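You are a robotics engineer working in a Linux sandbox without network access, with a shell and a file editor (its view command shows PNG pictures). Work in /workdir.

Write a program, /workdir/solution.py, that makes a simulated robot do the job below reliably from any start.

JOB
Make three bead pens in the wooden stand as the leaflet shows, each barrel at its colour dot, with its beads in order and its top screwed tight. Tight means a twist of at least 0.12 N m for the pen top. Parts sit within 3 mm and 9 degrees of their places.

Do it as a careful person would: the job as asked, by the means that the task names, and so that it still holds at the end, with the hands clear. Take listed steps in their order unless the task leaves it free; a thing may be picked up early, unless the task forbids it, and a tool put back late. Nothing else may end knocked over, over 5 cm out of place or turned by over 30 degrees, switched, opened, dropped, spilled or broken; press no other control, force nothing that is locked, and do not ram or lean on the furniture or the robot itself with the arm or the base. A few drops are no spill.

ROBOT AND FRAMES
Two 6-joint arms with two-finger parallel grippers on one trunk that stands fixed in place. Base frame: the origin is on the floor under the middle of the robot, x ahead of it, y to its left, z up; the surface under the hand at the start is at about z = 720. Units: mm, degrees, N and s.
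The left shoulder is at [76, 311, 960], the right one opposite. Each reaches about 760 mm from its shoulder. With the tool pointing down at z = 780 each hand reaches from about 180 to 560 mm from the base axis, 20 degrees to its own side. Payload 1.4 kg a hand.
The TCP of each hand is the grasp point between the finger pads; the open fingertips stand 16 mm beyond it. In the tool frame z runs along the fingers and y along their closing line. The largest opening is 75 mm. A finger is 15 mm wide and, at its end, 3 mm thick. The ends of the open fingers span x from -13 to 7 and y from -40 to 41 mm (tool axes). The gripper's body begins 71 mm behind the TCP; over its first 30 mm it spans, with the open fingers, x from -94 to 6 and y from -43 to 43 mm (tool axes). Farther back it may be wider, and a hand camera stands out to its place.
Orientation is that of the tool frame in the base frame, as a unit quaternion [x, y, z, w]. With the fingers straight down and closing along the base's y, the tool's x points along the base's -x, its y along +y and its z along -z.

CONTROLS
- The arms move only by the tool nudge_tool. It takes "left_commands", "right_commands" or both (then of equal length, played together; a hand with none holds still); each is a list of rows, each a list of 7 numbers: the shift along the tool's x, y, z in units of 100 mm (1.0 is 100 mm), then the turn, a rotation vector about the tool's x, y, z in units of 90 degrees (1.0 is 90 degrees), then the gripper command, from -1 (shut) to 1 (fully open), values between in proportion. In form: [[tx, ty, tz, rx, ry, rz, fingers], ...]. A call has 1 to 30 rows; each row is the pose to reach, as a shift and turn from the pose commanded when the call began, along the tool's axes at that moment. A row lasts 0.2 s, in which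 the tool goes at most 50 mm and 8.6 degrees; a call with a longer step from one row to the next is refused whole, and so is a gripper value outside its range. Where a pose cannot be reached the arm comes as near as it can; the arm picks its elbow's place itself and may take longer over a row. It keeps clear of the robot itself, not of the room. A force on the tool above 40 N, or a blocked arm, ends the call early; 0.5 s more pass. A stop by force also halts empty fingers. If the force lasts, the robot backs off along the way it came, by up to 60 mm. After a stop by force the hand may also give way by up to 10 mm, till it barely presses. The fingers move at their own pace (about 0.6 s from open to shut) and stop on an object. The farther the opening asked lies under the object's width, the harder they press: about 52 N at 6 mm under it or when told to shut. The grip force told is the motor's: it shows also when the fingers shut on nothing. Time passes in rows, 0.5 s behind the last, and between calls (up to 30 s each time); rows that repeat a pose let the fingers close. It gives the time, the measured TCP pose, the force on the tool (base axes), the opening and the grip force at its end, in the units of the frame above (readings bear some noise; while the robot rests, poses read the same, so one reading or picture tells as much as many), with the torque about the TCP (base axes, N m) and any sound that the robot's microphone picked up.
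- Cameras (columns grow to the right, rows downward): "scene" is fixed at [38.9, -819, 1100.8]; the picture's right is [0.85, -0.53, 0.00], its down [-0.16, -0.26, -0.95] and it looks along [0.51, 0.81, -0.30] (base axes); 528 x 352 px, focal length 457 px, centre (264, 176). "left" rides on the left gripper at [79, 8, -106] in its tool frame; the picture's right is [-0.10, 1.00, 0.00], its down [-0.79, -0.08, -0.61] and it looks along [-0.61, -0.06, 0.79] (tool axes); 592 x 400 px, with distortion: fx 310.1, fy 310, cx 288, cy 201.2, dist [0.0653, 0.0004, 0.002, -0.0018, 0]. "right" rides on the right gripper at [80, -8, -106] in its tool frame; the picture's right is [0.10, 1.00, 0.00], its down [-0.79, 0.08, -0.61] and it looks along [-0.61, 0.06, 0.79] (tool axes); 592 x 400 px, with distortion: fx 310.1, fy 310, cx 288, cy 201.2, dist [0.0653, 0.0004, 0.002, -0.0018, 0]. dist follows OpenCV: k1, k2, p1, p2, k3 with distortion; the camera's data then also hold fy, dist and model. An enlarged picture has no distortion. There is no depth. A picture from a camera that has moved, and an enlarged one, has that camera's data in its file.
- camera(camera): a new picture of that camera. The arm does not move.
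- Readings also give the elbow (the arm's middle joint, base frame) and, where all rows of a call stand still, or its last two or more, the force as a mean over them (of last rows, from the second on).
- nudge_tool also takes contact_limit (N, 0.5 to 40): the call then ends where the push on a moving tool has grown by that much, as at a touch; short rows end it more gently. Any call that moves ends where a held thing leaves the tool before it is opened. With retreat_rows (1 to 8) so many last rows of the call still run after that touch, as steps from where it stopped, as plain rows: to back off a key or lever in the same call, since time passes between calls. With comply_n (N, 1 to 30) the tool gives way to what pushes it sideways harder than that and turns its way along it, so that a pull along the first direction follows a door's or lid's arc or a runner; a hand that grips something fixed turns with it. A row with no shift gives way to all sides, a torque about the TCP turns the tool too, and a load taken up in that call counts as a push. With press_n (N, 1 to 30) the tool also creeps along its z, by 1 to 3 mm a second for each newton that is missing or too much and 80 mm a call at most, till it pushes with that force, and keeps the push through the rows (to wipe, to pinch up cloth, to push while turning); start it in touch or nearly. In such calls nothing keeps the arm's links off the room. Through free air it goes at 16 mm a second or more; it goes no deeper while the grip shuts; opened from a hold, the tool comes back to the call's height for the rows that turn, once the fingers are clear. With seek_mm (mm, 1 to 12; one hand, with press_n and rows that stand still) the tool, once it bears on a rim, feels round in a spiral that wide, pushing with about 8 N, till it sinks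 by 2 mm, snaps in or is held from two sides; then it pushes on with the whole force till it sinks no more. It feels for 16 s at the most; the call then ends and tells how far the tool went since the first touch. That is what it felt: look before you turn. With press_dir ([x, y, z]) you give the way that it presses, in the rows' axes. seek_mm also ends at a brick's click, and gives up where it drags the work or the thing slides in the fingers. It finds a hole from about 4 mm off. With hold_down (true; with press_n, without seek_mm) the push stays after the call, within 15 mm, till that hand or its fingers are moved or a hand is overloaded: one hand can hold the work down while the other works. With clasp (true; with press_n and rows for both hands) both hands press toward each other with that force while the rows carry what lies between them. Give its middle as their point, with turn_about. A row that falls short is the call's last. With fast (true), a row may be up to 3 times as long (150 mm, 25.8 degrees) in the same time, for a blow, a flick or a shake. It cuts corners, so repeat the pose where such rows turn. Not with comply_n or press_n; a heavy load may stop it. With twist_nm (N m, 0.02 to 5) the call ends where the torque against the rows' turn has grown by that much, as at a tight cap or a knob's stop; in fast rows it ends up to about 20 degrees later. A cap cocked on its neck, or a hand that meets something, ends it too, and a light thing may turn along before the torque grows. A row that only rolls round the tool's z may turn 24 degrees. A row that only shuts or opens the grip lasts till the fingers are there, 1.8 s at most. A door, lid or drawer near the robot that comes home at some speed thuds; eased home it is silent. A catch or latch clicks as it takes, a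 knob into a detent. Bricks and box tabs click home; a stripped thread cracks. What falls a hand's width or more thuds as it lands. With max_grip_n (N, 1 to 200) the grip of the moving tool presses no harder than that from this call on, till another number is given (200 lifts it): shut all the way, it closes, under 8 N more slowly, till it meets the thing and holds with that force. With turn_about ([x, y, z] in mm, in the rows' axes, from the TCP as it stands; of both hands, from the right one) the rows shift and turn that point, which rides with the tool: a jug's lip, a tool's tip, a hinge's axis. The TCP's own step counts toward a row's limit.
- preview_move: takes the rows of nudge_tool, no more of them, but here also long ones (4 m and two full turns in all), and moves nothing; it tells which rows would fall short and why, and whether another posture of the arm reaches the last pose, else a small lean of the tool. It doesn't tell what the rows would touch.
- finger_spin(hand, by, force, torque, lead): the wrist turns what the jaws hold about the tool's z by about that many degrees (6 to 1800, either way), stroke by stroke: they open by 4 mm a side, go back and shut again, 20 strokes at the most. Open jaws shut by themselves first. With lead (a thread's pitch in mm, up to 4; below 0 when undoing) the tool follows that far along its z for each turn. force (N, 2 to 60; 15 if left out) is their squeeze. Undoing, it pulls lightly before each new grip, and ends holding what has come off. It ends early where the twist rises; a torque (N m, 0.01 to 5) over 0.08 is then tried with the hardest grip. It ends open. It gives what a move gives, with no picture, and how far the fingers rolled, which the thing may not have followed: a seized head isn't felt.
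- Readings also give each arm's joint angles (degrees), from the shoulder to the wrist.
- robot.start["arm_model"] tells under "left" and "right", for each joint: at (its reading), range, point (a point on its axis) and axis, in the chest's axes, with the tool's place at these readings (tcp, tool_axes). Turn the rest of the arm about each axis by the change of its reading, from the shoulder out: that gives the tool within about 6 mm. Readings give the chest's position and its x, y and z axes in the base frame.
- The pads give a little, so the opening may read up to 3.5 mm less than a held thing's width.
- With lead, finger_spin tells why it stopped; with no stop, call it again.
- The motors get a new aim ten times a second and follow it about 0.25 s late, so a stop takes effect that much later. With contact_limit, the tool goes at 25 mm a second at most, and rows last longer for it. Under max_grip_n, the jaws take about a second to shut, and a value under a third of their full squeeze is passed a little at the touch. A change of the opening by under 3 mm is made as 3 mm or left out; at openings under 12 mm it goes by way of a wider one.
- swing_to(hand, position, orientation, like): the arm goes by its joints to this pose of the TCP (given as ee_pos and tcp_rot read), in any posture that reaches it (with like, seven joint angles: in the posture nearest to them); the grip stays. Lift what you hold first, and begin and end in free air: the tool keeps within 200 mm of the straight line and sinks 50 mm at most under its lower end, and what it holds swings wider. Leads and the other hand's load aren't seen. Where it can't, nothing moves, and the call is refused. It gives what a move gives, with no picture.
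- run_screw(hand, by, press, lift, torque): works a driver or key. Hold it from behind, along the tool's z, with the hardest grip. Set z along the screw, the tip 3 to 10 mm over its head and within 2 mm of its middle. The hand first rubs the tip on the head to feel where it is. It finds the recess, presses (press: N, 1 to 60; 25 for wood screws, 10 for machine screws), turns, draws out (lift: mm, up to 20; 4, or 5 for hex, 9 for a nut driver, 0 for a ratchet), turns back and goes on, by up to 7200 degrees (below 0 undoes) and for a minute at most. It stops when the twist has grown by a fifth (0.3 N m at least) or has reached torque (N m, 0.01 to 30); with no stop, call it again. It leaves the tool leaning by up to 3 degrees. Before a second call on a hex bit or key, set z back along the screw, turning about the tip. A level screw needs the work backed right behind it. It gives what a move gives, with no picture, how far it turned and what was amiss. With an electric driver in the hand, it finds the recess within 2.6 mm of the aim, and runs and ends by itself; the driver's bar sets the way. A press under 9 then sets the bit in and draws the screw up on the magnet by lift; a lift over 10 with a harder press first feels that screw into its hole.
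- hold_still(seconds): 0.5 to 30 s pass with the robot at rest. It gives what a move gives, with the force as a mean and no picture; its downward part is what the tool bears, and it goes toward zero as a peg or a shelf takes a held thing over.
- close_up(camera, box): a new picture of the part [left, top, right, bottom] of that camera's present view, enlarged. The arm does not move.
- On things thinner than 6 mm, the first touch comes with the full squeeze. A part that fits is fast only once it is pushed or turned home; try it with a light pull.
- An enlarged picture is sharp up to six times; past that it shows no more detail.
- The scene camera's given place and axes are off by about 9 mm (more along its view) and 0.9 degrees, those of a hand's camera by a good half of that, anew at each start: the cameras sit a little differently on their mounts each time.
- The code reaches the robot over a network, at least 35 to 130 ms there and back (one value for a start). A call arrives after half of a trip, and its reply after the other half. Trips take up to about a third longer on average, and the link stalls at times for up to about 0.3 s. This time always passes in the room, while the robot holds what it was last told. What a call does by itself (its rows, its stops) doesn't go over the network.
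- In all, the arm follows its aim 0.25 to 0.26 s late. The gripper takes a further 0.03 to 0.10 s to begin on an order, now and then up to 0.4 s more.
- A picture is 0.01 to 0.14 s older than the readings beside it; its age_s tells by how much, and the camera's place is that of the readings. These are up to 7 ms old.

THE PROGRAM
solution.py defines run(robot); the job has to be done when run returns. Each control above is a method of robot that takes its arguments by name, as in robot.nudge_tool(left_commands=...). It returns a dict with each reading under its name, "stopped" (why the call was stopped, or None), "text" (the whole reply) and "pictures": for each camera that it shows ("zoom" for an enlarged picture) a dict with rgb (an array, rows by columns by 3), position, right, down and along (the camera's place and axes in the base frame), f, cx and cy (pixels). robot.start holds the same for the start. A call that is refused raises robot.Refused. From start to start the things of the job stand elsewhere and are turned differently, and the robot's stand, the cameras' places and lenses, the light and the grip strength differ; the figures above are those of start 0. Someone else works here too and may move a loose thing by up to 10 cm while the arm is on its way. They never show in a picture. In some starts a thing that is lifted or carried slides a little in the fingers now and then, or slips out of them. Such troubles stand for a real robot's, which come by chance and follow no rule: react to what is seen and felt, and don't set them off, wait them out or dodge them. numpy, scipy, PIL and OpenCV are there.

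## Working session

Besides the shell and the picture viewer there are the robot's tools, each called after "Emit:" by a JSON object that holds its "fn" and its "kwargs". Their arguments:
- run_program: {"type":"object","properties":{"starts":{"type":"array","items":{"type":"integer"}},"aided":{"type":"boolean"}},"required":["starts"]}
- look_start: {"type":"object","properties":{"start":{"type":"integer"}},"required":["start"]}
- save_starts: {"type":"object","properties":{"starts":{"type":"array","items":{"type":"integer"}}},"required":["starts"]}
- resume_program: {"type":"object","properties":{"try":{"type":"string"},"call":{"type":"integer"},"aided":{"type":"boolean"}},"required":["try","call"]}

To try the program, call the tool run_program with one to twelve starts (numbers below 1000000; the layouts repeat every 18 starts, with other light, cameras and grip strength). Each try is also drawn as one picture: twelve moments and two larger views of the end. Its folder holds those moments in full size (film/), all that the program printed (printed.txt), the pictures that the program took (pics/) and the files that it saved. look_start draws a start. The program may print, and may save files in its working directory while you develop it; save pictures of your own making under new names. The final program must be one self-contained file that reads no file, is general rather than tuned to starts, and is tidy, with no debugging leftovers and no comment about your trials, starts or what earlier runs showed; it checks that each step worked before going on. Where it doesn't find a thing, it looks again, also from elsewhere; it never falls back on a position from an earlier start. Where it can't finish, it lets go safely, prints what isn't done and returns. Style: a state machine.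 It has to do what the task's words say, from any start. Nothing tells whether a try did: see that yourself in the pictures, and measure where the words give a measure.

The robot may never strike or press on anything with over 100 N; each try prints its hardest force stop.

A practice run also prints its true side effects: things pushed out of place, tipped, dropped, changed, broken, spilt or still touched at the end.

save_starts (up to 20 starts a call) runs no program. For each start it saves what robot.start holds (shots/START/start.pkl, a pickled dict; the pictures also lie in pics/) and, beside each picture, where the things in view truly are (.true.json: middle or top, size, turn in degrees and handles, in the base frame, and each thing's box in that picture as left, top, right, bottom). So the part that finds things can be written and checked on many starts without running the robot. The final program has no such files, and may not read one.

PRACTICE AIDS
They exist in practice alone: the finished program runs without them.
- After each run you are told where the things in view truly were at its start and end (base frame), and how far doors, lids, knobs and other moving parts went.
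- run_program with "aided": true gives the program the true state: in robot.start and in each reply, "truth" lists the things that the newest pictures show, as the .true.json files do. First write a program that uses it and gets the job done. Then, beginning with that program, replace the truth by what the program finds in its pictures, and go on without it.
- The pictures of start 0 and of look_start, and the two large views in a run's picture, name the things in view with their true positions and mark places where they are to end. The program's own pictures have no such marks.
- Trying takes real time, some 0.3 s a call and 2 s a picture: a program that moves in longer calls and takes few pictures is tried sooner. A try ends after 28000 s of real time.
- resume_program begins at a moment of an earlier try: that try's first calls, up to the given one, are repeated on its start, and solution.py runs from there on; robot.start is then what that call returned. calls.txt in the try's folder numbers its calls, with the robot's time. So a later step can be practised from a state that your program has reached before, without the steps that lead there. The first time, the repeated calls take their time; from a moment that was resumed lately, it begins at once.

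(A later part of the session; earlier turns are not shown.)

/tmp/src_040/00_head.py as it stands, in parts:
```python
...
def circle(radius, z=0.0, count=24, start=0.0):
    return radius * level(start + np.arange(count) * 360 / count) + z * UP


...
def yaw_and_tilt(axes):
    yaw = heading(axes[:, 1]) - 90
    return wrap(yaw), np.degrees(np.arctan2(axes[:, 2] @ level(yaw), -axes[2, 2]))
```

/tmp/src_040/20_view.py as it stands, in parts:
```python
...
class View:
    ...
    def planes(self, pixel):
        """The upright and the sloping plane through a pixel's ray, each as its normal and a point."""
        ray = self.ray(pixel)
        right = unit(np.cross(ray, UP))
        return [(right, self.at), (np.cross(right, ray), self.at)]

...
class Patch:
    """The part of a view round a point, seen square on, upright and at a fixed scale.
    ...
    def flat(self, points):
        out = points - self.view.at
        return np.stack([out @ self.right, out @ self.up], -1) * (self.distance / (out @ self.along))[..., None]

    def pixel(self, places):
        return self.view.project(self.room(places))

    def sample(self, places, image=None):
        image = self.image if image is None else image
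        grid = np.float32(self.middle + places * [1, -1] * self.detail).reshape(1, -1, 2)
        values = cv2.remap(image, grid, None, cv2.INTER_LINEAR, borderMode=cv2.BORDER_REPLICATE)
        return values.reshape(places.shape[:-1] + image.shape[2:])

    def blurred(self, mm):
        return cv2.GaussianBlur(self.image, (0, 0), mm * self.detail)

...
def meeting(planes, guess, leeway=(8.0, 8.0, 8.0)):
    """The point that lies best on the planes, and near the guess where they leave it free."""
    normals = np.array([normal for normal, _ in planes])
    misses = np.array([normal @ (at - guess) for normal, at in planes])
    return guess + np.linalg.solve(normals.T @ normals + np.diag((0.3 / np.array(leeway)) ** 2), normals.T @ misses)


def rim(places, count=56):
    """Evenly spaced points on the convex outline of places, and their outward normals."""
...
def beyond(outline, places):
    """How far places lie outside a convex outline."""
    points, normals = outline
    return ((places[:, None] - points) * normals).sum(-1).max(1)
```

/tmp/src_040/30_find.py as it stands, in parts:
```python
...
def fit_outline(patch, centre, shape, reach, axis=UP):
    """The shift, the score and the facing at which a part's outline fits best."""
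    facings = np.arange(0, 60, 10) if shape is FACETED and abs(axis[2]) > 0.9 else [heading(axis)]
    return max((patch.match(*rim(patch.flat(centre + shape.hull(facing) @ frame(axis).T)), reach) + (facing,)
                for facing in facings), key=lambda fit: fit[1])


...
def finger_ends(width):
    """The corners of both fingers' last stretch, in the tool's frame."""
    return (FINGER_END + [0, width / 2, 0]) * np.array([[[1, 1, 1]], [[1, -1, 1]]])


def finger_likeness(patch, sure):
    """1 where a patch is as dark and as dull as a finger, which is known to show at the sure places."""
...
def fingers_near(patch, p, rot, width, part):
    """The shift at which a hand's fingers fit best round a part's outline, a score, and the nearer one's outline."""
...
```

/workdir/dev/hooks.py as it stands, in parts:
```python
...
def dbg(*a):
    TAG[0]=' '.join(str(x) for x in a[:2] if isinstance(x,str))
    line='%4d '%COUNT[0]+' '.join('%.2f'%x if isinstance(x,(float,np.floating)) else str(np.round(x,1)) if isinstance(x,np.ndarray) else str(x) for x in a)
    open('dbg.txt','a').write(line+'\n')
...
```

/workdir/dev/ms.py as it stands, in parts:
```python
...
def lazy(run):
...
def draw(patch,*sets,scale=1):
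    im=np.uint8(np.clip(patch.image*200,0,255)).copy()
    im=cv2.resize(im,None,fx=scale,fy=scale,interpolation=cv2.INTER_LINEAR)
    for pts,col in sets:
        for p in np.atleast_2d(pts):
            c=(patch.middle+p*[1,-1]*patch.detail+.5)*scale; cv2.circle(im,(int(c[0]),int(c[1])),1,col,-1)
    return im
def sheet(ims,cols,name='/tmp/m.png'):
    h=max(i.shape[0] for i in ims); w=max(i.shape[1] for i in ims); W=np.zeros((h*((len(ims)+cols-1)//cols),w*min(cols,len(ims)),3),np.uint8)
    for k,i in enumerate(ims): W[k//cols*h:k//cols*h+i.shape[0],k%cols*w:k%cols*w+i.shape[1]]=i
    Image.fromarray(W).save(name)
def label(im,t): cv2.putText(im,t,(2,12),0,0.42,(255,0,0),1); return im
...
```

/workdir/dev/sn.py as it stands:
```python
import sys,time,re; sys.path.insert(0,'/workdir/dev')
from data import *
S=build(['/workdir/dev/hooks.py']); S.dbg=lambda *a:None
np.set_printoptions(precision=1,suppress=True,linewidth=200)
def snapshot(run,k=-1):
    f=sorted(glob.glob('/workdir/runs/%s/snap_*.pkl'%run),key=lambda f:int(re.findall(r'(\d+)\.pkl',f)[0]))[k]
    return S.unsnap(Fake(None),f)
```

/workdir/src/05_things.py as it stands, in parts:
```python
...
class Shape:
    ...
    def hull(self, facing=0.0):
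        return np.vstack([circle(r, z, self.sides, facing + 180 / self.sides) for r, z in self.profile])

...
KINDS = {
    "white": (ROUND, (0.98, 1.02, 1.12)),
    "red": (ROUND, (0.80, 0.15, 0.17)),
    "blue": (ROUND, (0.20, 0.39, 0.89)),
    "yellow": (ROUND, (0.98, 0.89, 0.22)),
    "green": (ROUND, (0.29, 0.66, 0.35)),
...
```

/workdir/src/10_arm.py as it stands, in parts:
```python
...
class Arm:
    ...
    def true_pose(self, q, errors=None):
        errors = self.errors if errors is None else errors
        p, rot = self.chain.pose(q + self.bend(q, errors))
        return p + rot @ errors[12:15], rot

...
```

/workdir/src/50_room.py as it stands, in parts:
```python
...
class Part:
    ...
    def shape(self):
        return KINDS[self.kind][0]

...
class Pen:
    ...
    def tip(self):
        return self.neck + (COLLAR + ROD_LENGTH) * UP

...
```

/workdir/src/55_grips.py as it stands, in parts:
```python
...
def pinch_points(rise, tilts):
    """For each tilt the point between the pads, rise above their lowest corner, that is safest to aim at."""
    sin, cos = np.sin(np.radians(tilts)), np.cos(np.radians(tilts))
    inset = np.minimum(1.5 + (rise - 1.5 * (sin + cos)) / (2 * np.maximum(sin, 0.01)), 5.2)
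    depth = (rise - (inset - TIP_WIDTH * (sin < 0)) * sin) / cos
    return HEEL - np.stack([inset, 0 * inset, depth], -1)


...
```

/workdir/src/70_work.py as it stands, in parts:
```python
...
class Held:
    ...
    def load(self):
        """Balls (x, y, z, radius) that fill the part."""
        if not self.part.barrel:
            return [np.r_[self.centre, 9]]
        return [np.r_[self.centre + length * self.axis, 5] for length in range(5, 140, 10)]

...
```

View /tmp/m.png

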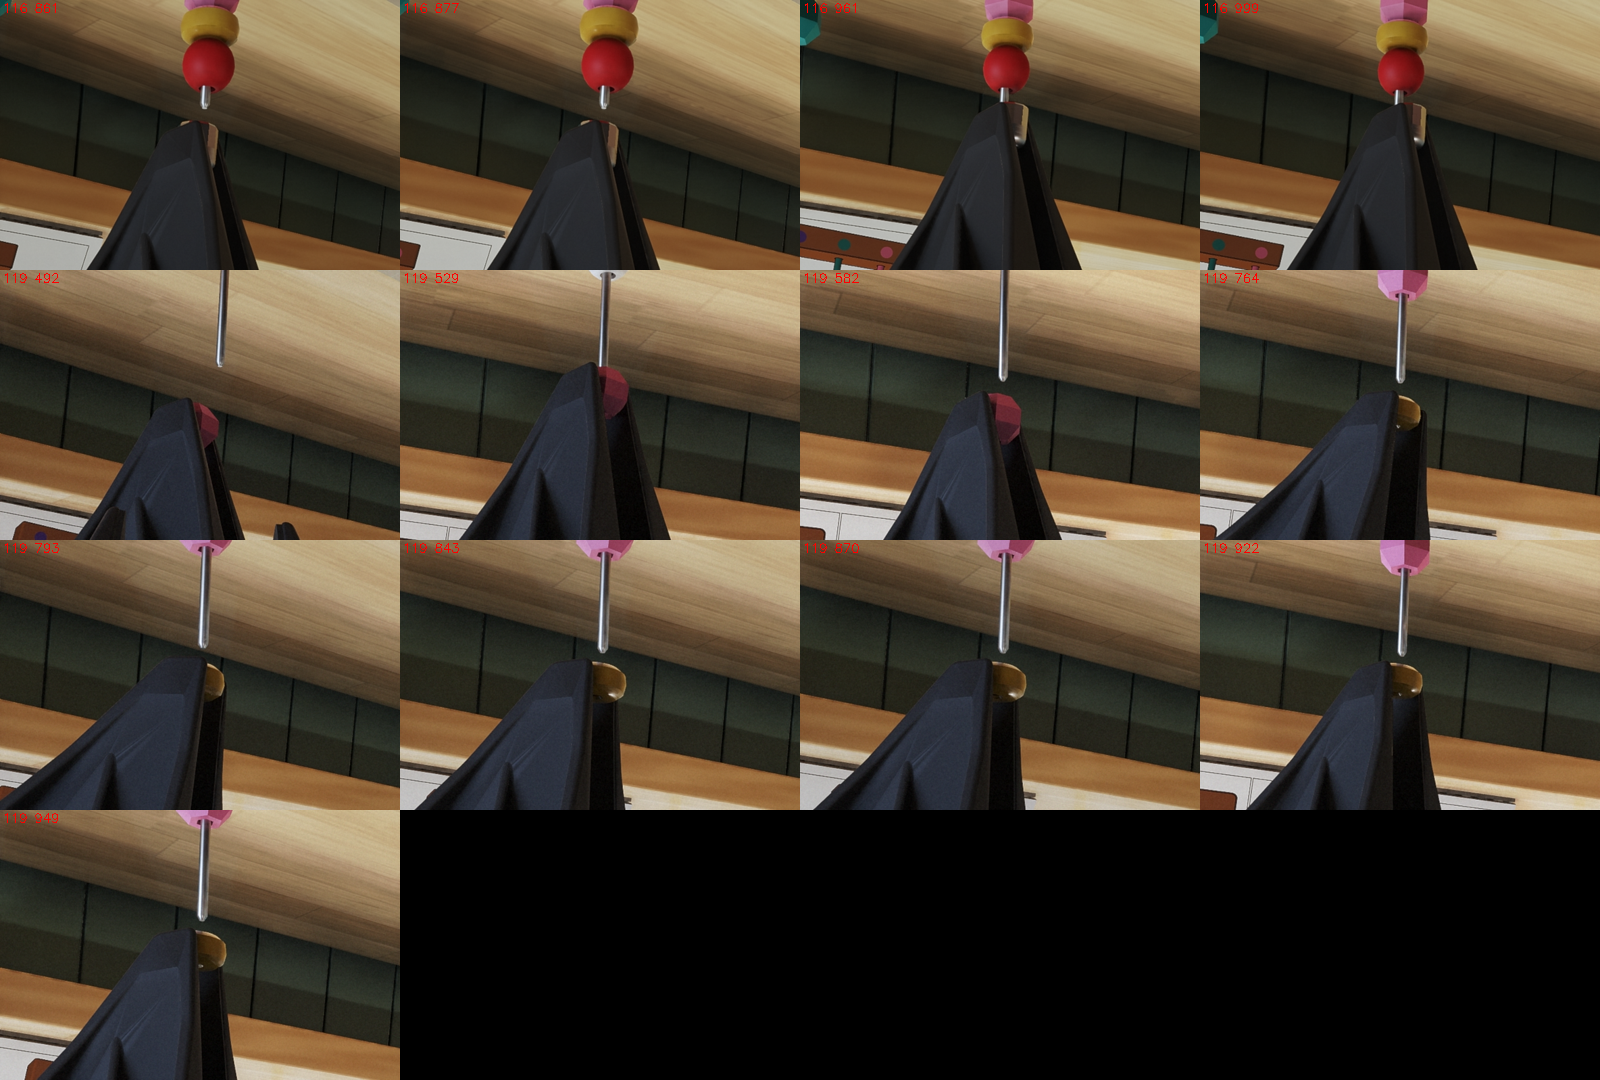

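```bash
cd /workdir/dev; cat > fd.py <<'EOF'
# dataset of side views for the finger finder
from ms import *
import re,sys
out=[]
for run in sorted(os.path.basename(r) for r in glob.glob('/workdir/runs/04[01]_*')):
    L,V,view=lazy(run); kind=None; k=0; seq=0
    for l in open('/workdir/runs/%s/dbg.txt'%run):
        w=l.split()
        if len(w)>4 and w[1]=='STATE' and w[2]=='place': kind=w[4]; k=0; seq=int(w[0])
        fail='from the side' in l
        if fail or 'held own' in l:
            k+=1
            if k>2 and not fail: continue
            n=int(w[0]); m=max(c for c in V if c<n); own,side=view(m),view(n); arm=own.arm; shape=S.KINDS[kind][0]
            p,rot=arm.true_pose(own.q); tilt=S.yaw_and_tilt(rot)[1]
            centre=p+rot@S.pinch_points(shape.height/2,np.array(max(tilt,0.)))
            patch=S.Patch(own,centre,detail=6.0); shift,score,_=S.fit_outline(patch,centre,shape,7)
            centre=S.meeting(own.planes(patch.pixel(shift)),centre,(2,2,2))
            patch=S.Patch(side,centre,(34,34),5.0)
            img=np.float16(patch.image); patch.image=None; side.rgb=None; side.arm=None
            out.append(dict(run=run[-3:].strip('t'),n=n,seq=seq,kind=kind,fail=fail,img=img,patch={k:v for k,v in patch.__dict__.items() if k!='view'},at=side.at,p=p,rot=rot,width=arm.width,part=None,centre=centre))
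    print(run,len(out),flush=True)
pickle.dump(out,open('/tmp/fd.pkl','wb'))
EOF
df -h /tmp | tail -1; free -g | head -2; time python3 fd.py | tail -1
```

```text
/dev/vda        252G  8.2G   73G  11% /
               total        used        free      shared  buff/cache   available
Mem:               3           0           3           0           0           3
041_start124 792
real	0m35.725s
user	0m30.107s
sys	0m6.346s
```

```bash
cd /workdir/dev; cat > fe.py <<'EOF'
from ms import *
import types
D=pickle.load(open('/tmp/fd.pkl','rb'))
def mk(d):
    patch=S.Patch.__new__(S.Patch); patch.__dict__.update(d['patch']); patch.image=np.float32(d['img']); patch.view=types.SimpleNamespace(at=d['at'])
    part=S.rim(patch.flat(d['centre']+S.KINDS[d['kind']][0].hull()))
    return patch,(patch,d['p'],d['rot'],d['width'],part)
if __name__=='__main__':
    R=[]
    for d in D:
        patch,args=mk(d); sh,sc,cov=S.fingers_near(*args); R.append((sc,sh,cov))
    pickle.dump(R,open('/tmp/fr0.pkl','wb'))
    sc=np.array([r[0] for r in R]); print(np.percentile(sc,[0,1,2,5,10,25,50]))
    for run in dict.fromkeys(d['run'] for d in D):
        s=[r[0] for r,d in zip(R,D) if d['run']==run]; print(run,np.percentile(s,[0,25,50]).round(2),end=' | ')
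    ims=[]; seen=Counter() if 0 else {}
    for k in np.argsort(sc):
        d=D[k]; seen[d['run']]=seen.get(d['run'],0)+1
        if seen[d['run']]>3: continue
        patch,args=mk(d); near=1 if (d['at']-d['p'])@d['rot'][:,1]>0 else -1; ends=d['p']+S.finger_ends(d['width'])[::near]@d['rot'].T
        sure=patch.flat(ends[0][4:].mean(0))+S.circle(4)[:,:2]
        like=S.finger_likeness(patch,sure); print(d['run'],d['n'],R[k][0].round(2),np.median(patch.sample(sure),0).round(2))
        patch.image=patch.image**0.6
        ims+=[label(draw(patch,(R[k][2],(255,0,0))),'%s %d %.2f'%(d['run'],d['n'],R[k][0])),np.uint8(np.dstack([like]*3)*255)]
        if len(ims)>=24: break
    sheet(ims,6)
EOF
time python3 fe.py
```

```text
[0.3 0.4 0.4 0.6 0.7 0.7 0.8]
100 [0.5 0.7 0.8] | 101 [0.7 0.7 0.8] | 102 [0.7 0.7 0.8] | 103 [0.7 0.8 0.8] | 106 [0.6 0.7 0.8] | 107 [0.7 0.7 0.8] | 90 [0.7 0.8 0.8] | 92 [0.7 0.8 0.8] | 93 [0.7 0.8 0.8] | 95 [0.7 0.8 0.8] | 96 [0.7 0.7 0.8] | 97 [0.7 0.8 0.8] | 109 [0.7 0.8 0.8] | 110 [0.7 0.8 0.8] | 111 [0.8 0.8 0.8] | 113 [0.7 0.8 0.8] | 116 [0.4 0.6 0.7] | 117 [0.7 0.8 0.8] | 119 [0.3 0.4 0.6] | 120 [0.7 0.8 0.8] | 121 [0.5 0.8 0.8] | 122 [0.7 0.8 0.8] | 123 [0.6 0.7 0.8] | 124 [0.6 0.6 0.8] | 119 764 0.34 [0.3 0.3 0.4]
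119 793 0.35 [0.2 0.3 0.4]
119 529 0.36 [0.2 0.3 0.4]
116 877 0.39 [0.3 0.3 0.4]
116 999 0.4 [0.3 0.3 0.3]
116 861 0.4 [0.2 0.3 0.3]
121 517 0.5 [0.3 0.3 0.3]
100 515 0.5 [0.4 0.5 0.6]
100 669 0.52 [0.4 0.4 0.6]
100 812 0.53 [0.4 0.5 0.6]
124 734 0.55 [0.1 0.1 0.1]
124 857 0.56 [0.1 0.1 0.1]
real	0m30.501s
user	0m26.175s
sys	0m4.520s
```

View /tmp/m.png

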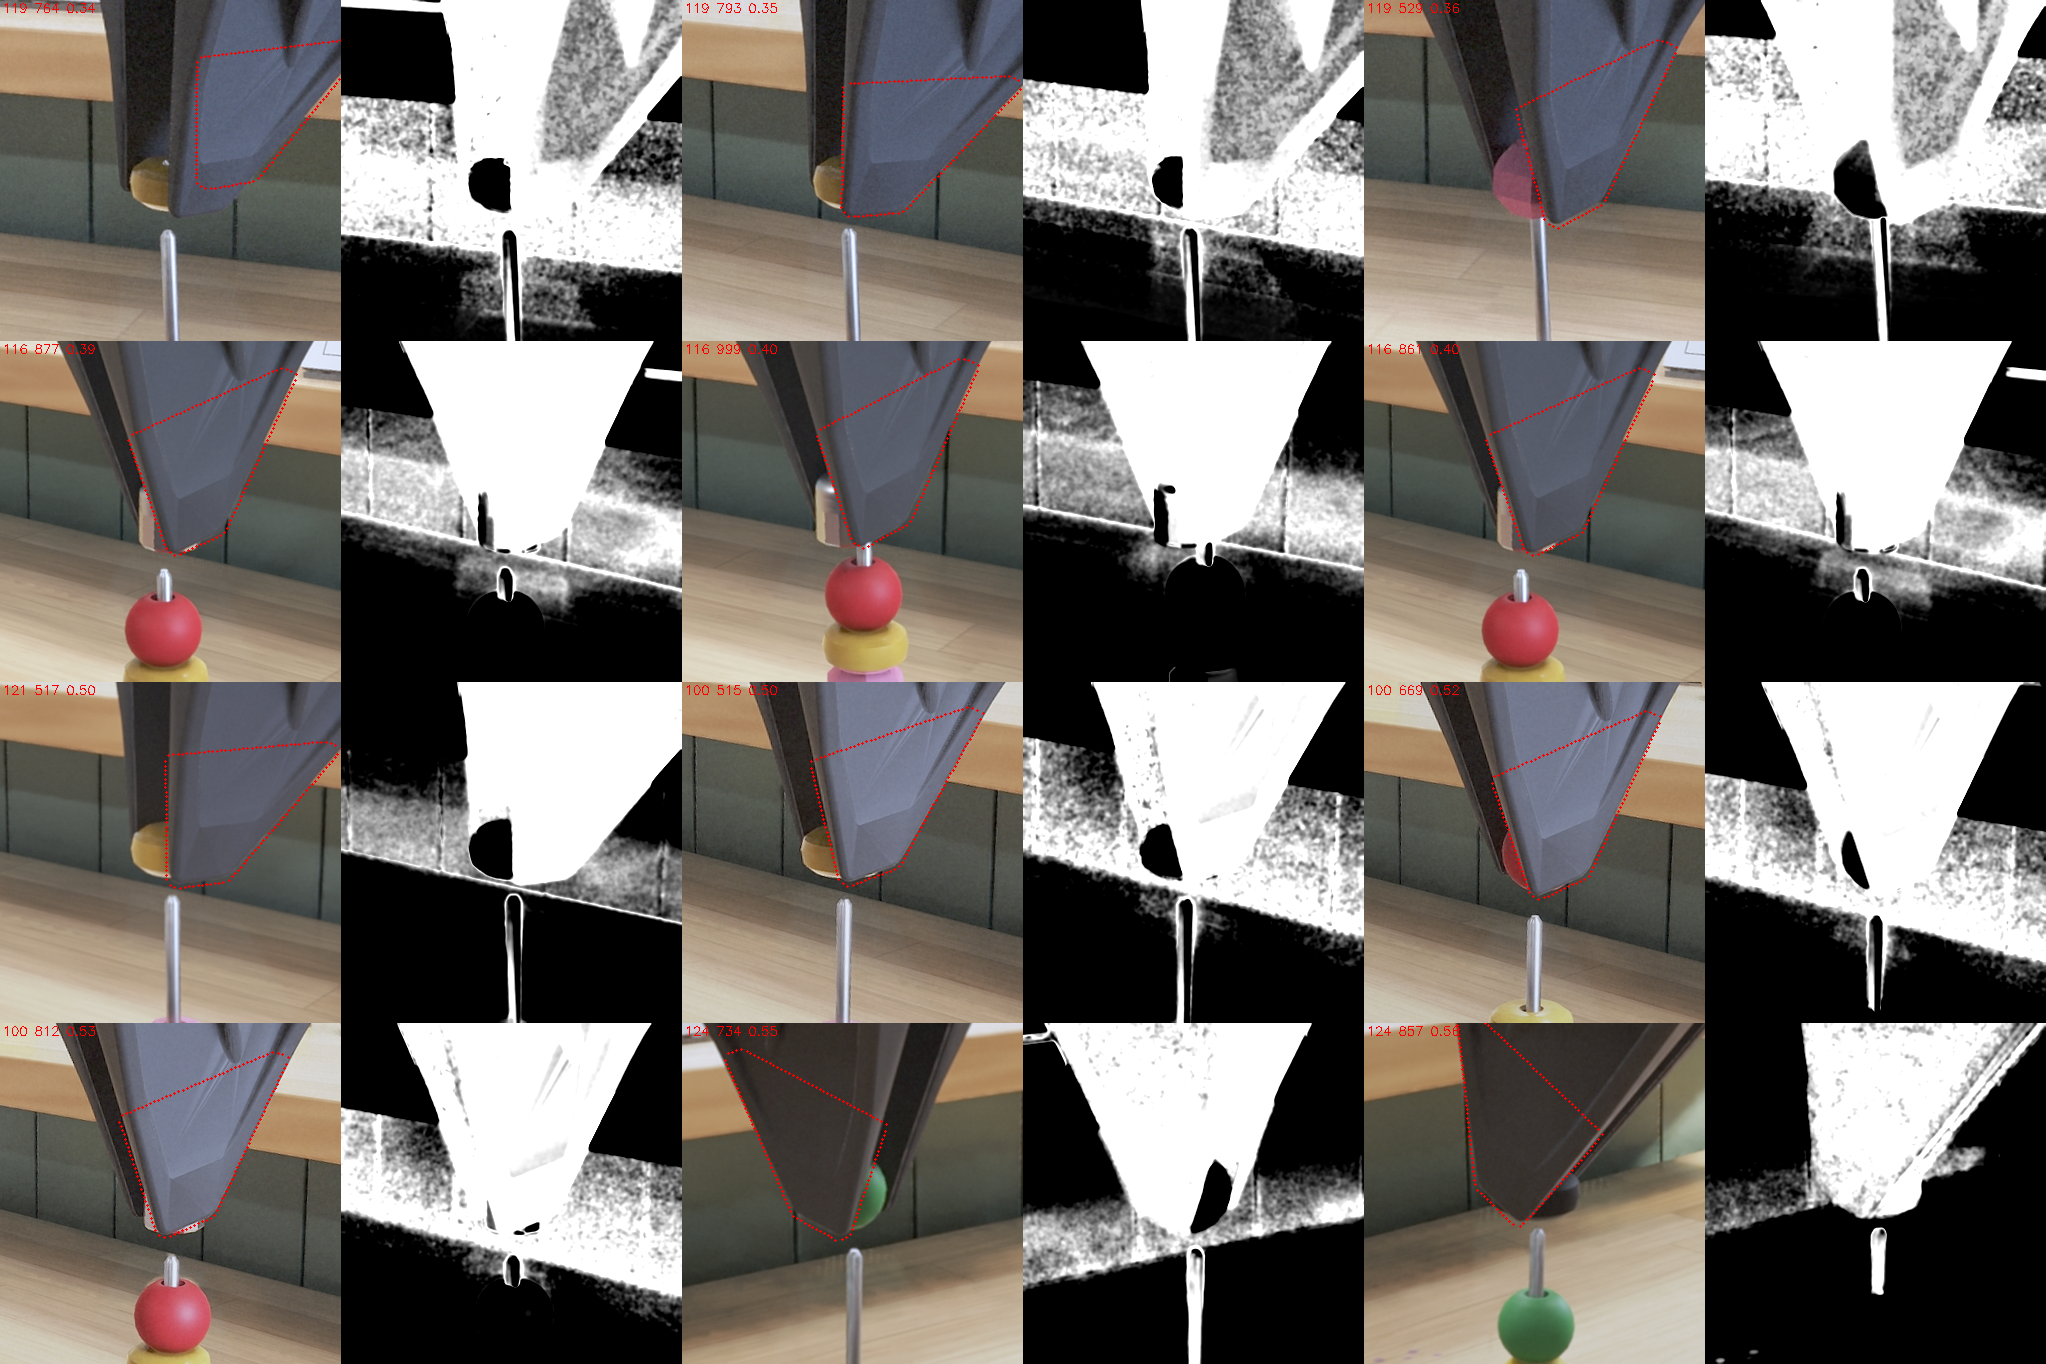

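```bash
cd /workdir/dev; cat > ff.py <<'EOF'
from fe import *
import matplotlib; matplotlib.use('Agg'); import matplotlib.pyplot as plt
R=pickle.load(open('/tmp/fr0.pkl','rb'))
runs=['119','116','100','124','121','106','123','109']
fig,ax=plt.subplots(4,4,figsize=(18,16)); ax=ax.ravel()
for d,r in zip(D,R):
    if d['run'] not in runs or r[0]<0.39: continue
    patch,(_,p,rot,width,part)=mk(d); near=1 if (d['at']-p)@rot[:,1]>0 else -1
    ends=p+S.finger_ends(width)[::near]@rot.T
    rims=[np.array(S.rim(patch.flat(end),120)) for end in ends]
    tips=[o[:,np.linalg.norm(o[0]-patch.flat(end[:4].mean(0)),axis=1)<18] for o,end in zip(rims,ends)]
    places,normals=np.hstack([tip[:,np.minimum(S.beyond(other,tip[0]),S.beyond(part,tip[0]))>1] for tip,other in zip(tips,rims[::-1])])
    im=patch.blurred(0.25); a=ax[2*runs.index(d['run'])+(near>0)]; a.set_title('%s %d'%(d['run'],near))
    for k,col in ((-1.3,'b'),(1.5,'g')):
        c=patch.sample(places[::3]+r[1]+k*normals[::3],im); c=c[c[:,1]<0.6]
        a.plot((c[:,0]-c[:,1])/(c[:,1]+.1),(c[:,2]-c[:,1])/(c[:,1]+.1),col+'.',ms=2)
for a in ax: a.set_xlim(-.3,.4); a.set_ylim(-.4,.4); a.grid()
plt.tight_layout(); plt.savefig('/tmp/m.png',dpi=85)
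EOF
python3 ff.py
```

```text
Traceback (most recent call last):
  File "/workdir/dev/ff.py", line 2, in <module>
    import matplotlib; matplotlib.use('Agg'); import matplotlib.pyplot as plt
    ^^^^^^^^^^^^^^^^^
ModuleNotFoundError: No module named 'matplotlib'
```

View /tmp/m.png

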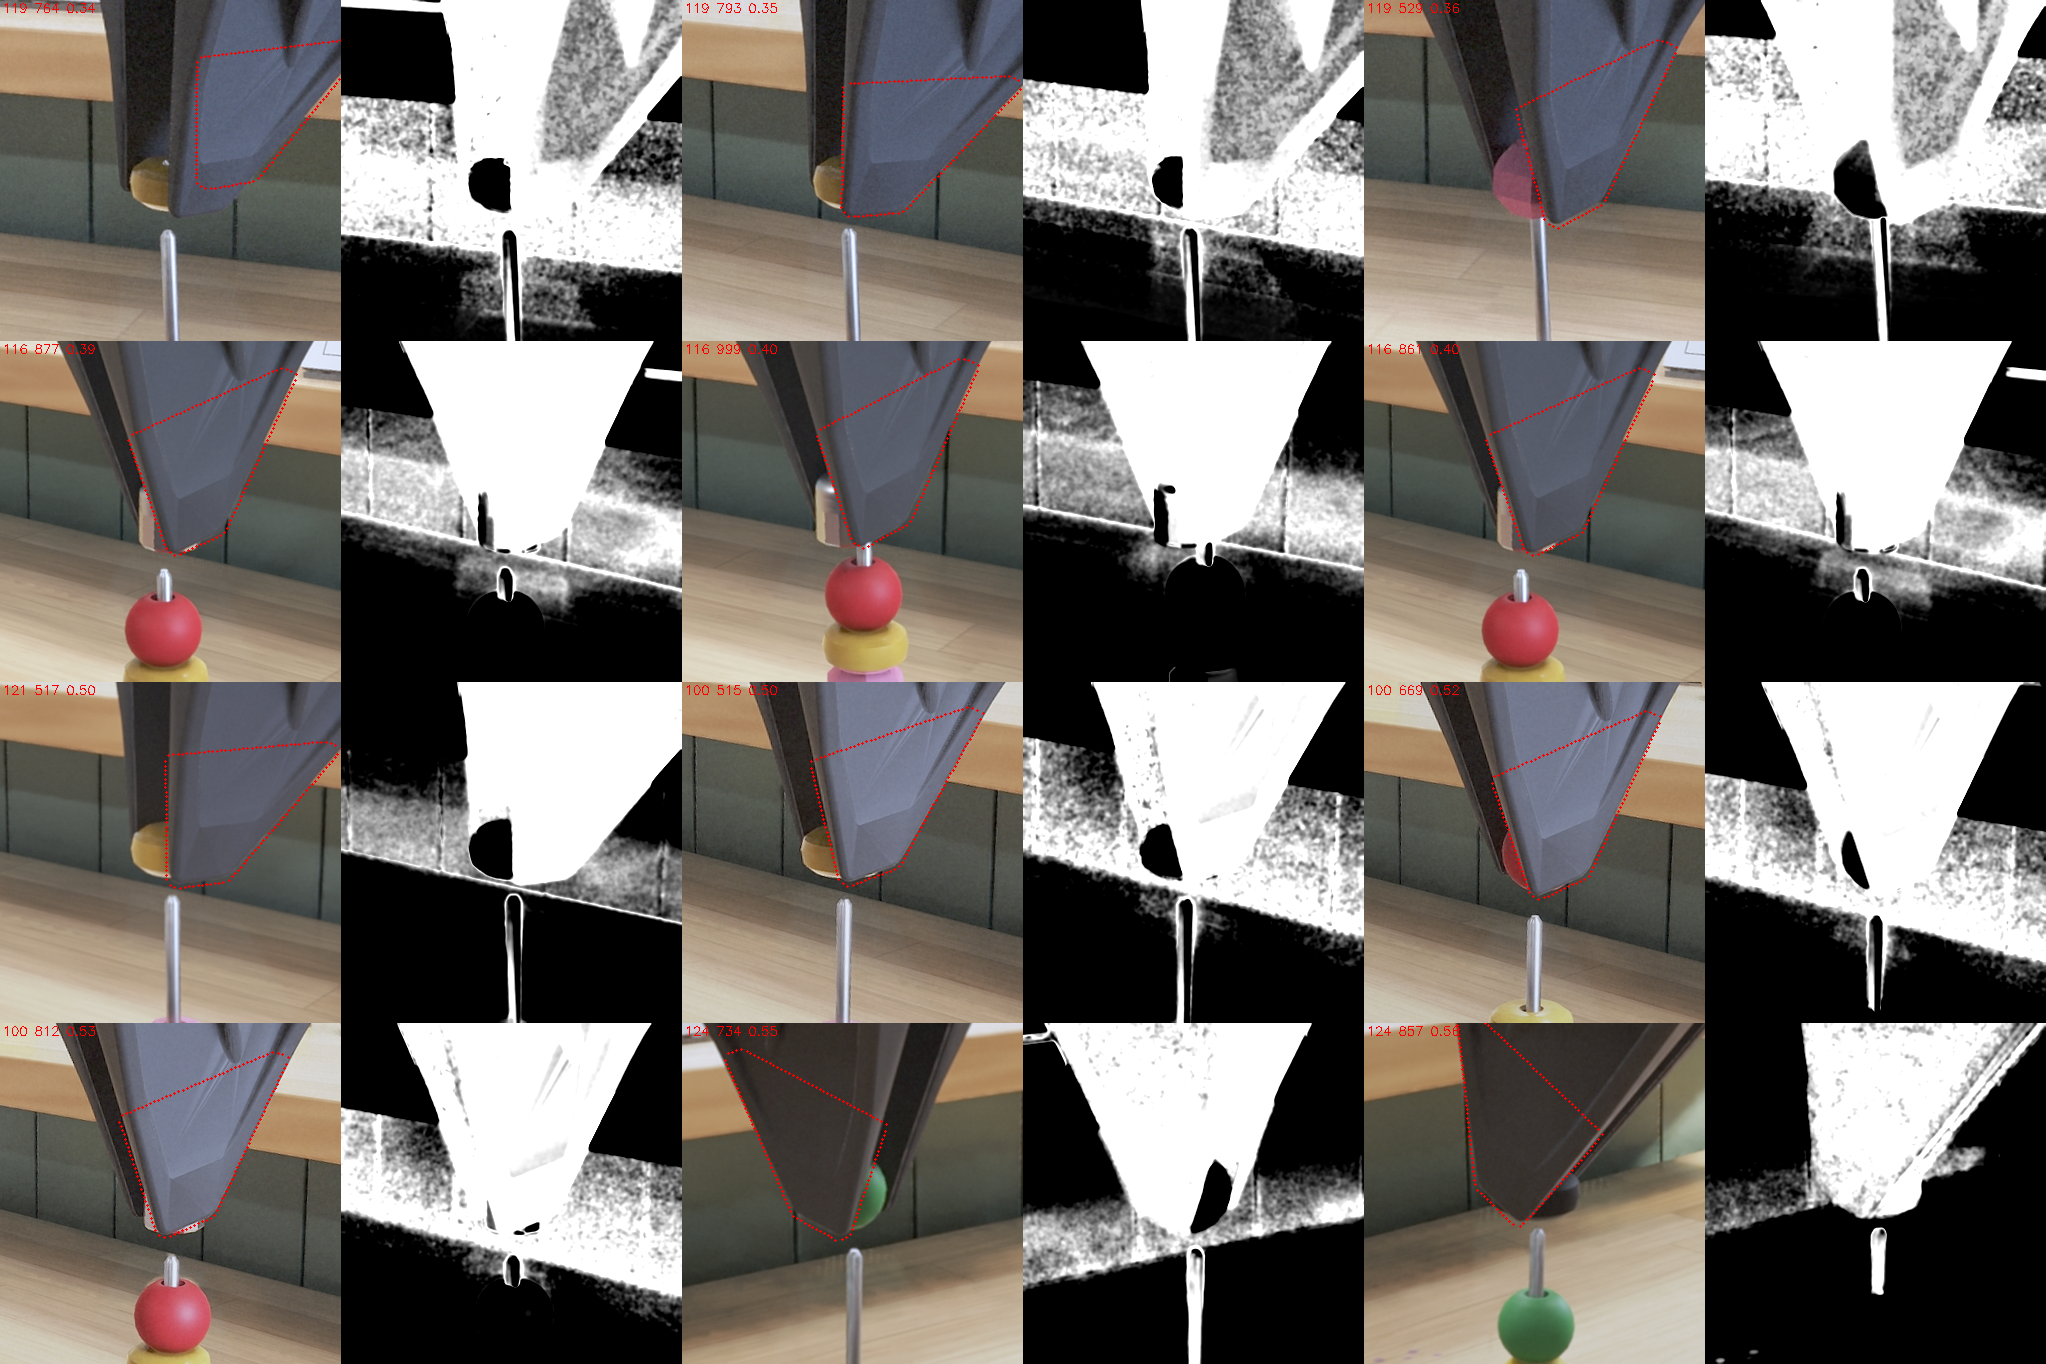

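```bash
cd /workdir/dev; cat > ff.py <<'EOF'
from fe import *
R=pickle.load(open('/tmp/fr0.pkl','rb'))
runs=['119','116','100','124','121','106','123','109']
ims=[np.full((300,300,3),255,np.uint8) for _ in range(16)]
for k,im in enumerate(ims):
    for v in range(0,300,40): im[v+30 if v<270 else 0]=220; im[:,v]=220
    im[150]=120; im[:,120]=120; label(im,'%s %d'%(runs[k//2],k%2))
for d,r in zip(D,R):
    if d['run'] not in runs or r[0]<0.39: continue
    patch,(_,p,rot,width,part)=mk(d); near=1 if (d['at']-p)@rot[:,1]>0 else -1
    ends=p+S.finger_ends(width)[::near]@rot.T
    rims=[np.array(S.rim(patch.flat(end),120)) for end in ends]
    tips=[o[:,np.linalg.norm(o[0]-patch.flat(end[:4].mean(0)),axis=1)<18] for o,end in zip(rims,ends)]
    places,normals=np.hstack([tip[:,np.minimum(S.beyond(other,tip[0]),S.beyond(part,tip[0]))>1] for tip,other in zip(tips,rims[::-1])])
    im=patch.blurred(0.25); a=ims[2*runs.index(d['run'])+(near>0)]
    for k,col in ((-1.3,(0,0,255)),(1.5,(0,160,0))):
        c=patch.sample(places+r[1]+k*normals,im); c=c[c[:,1]<0.6]
        x=np.clip(120+400*(c[:,0]-c[:,1])/(c[:,1]+.1),0,299).astype(int); y=np.clip(150-400*(c[:,2]-c[:,1])/(c[:,1]+.1),0,299).astype(int); a[y,x]=col
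sheet(ims,4)
EOF
python3 ff.py
```

```text
(no output)
```

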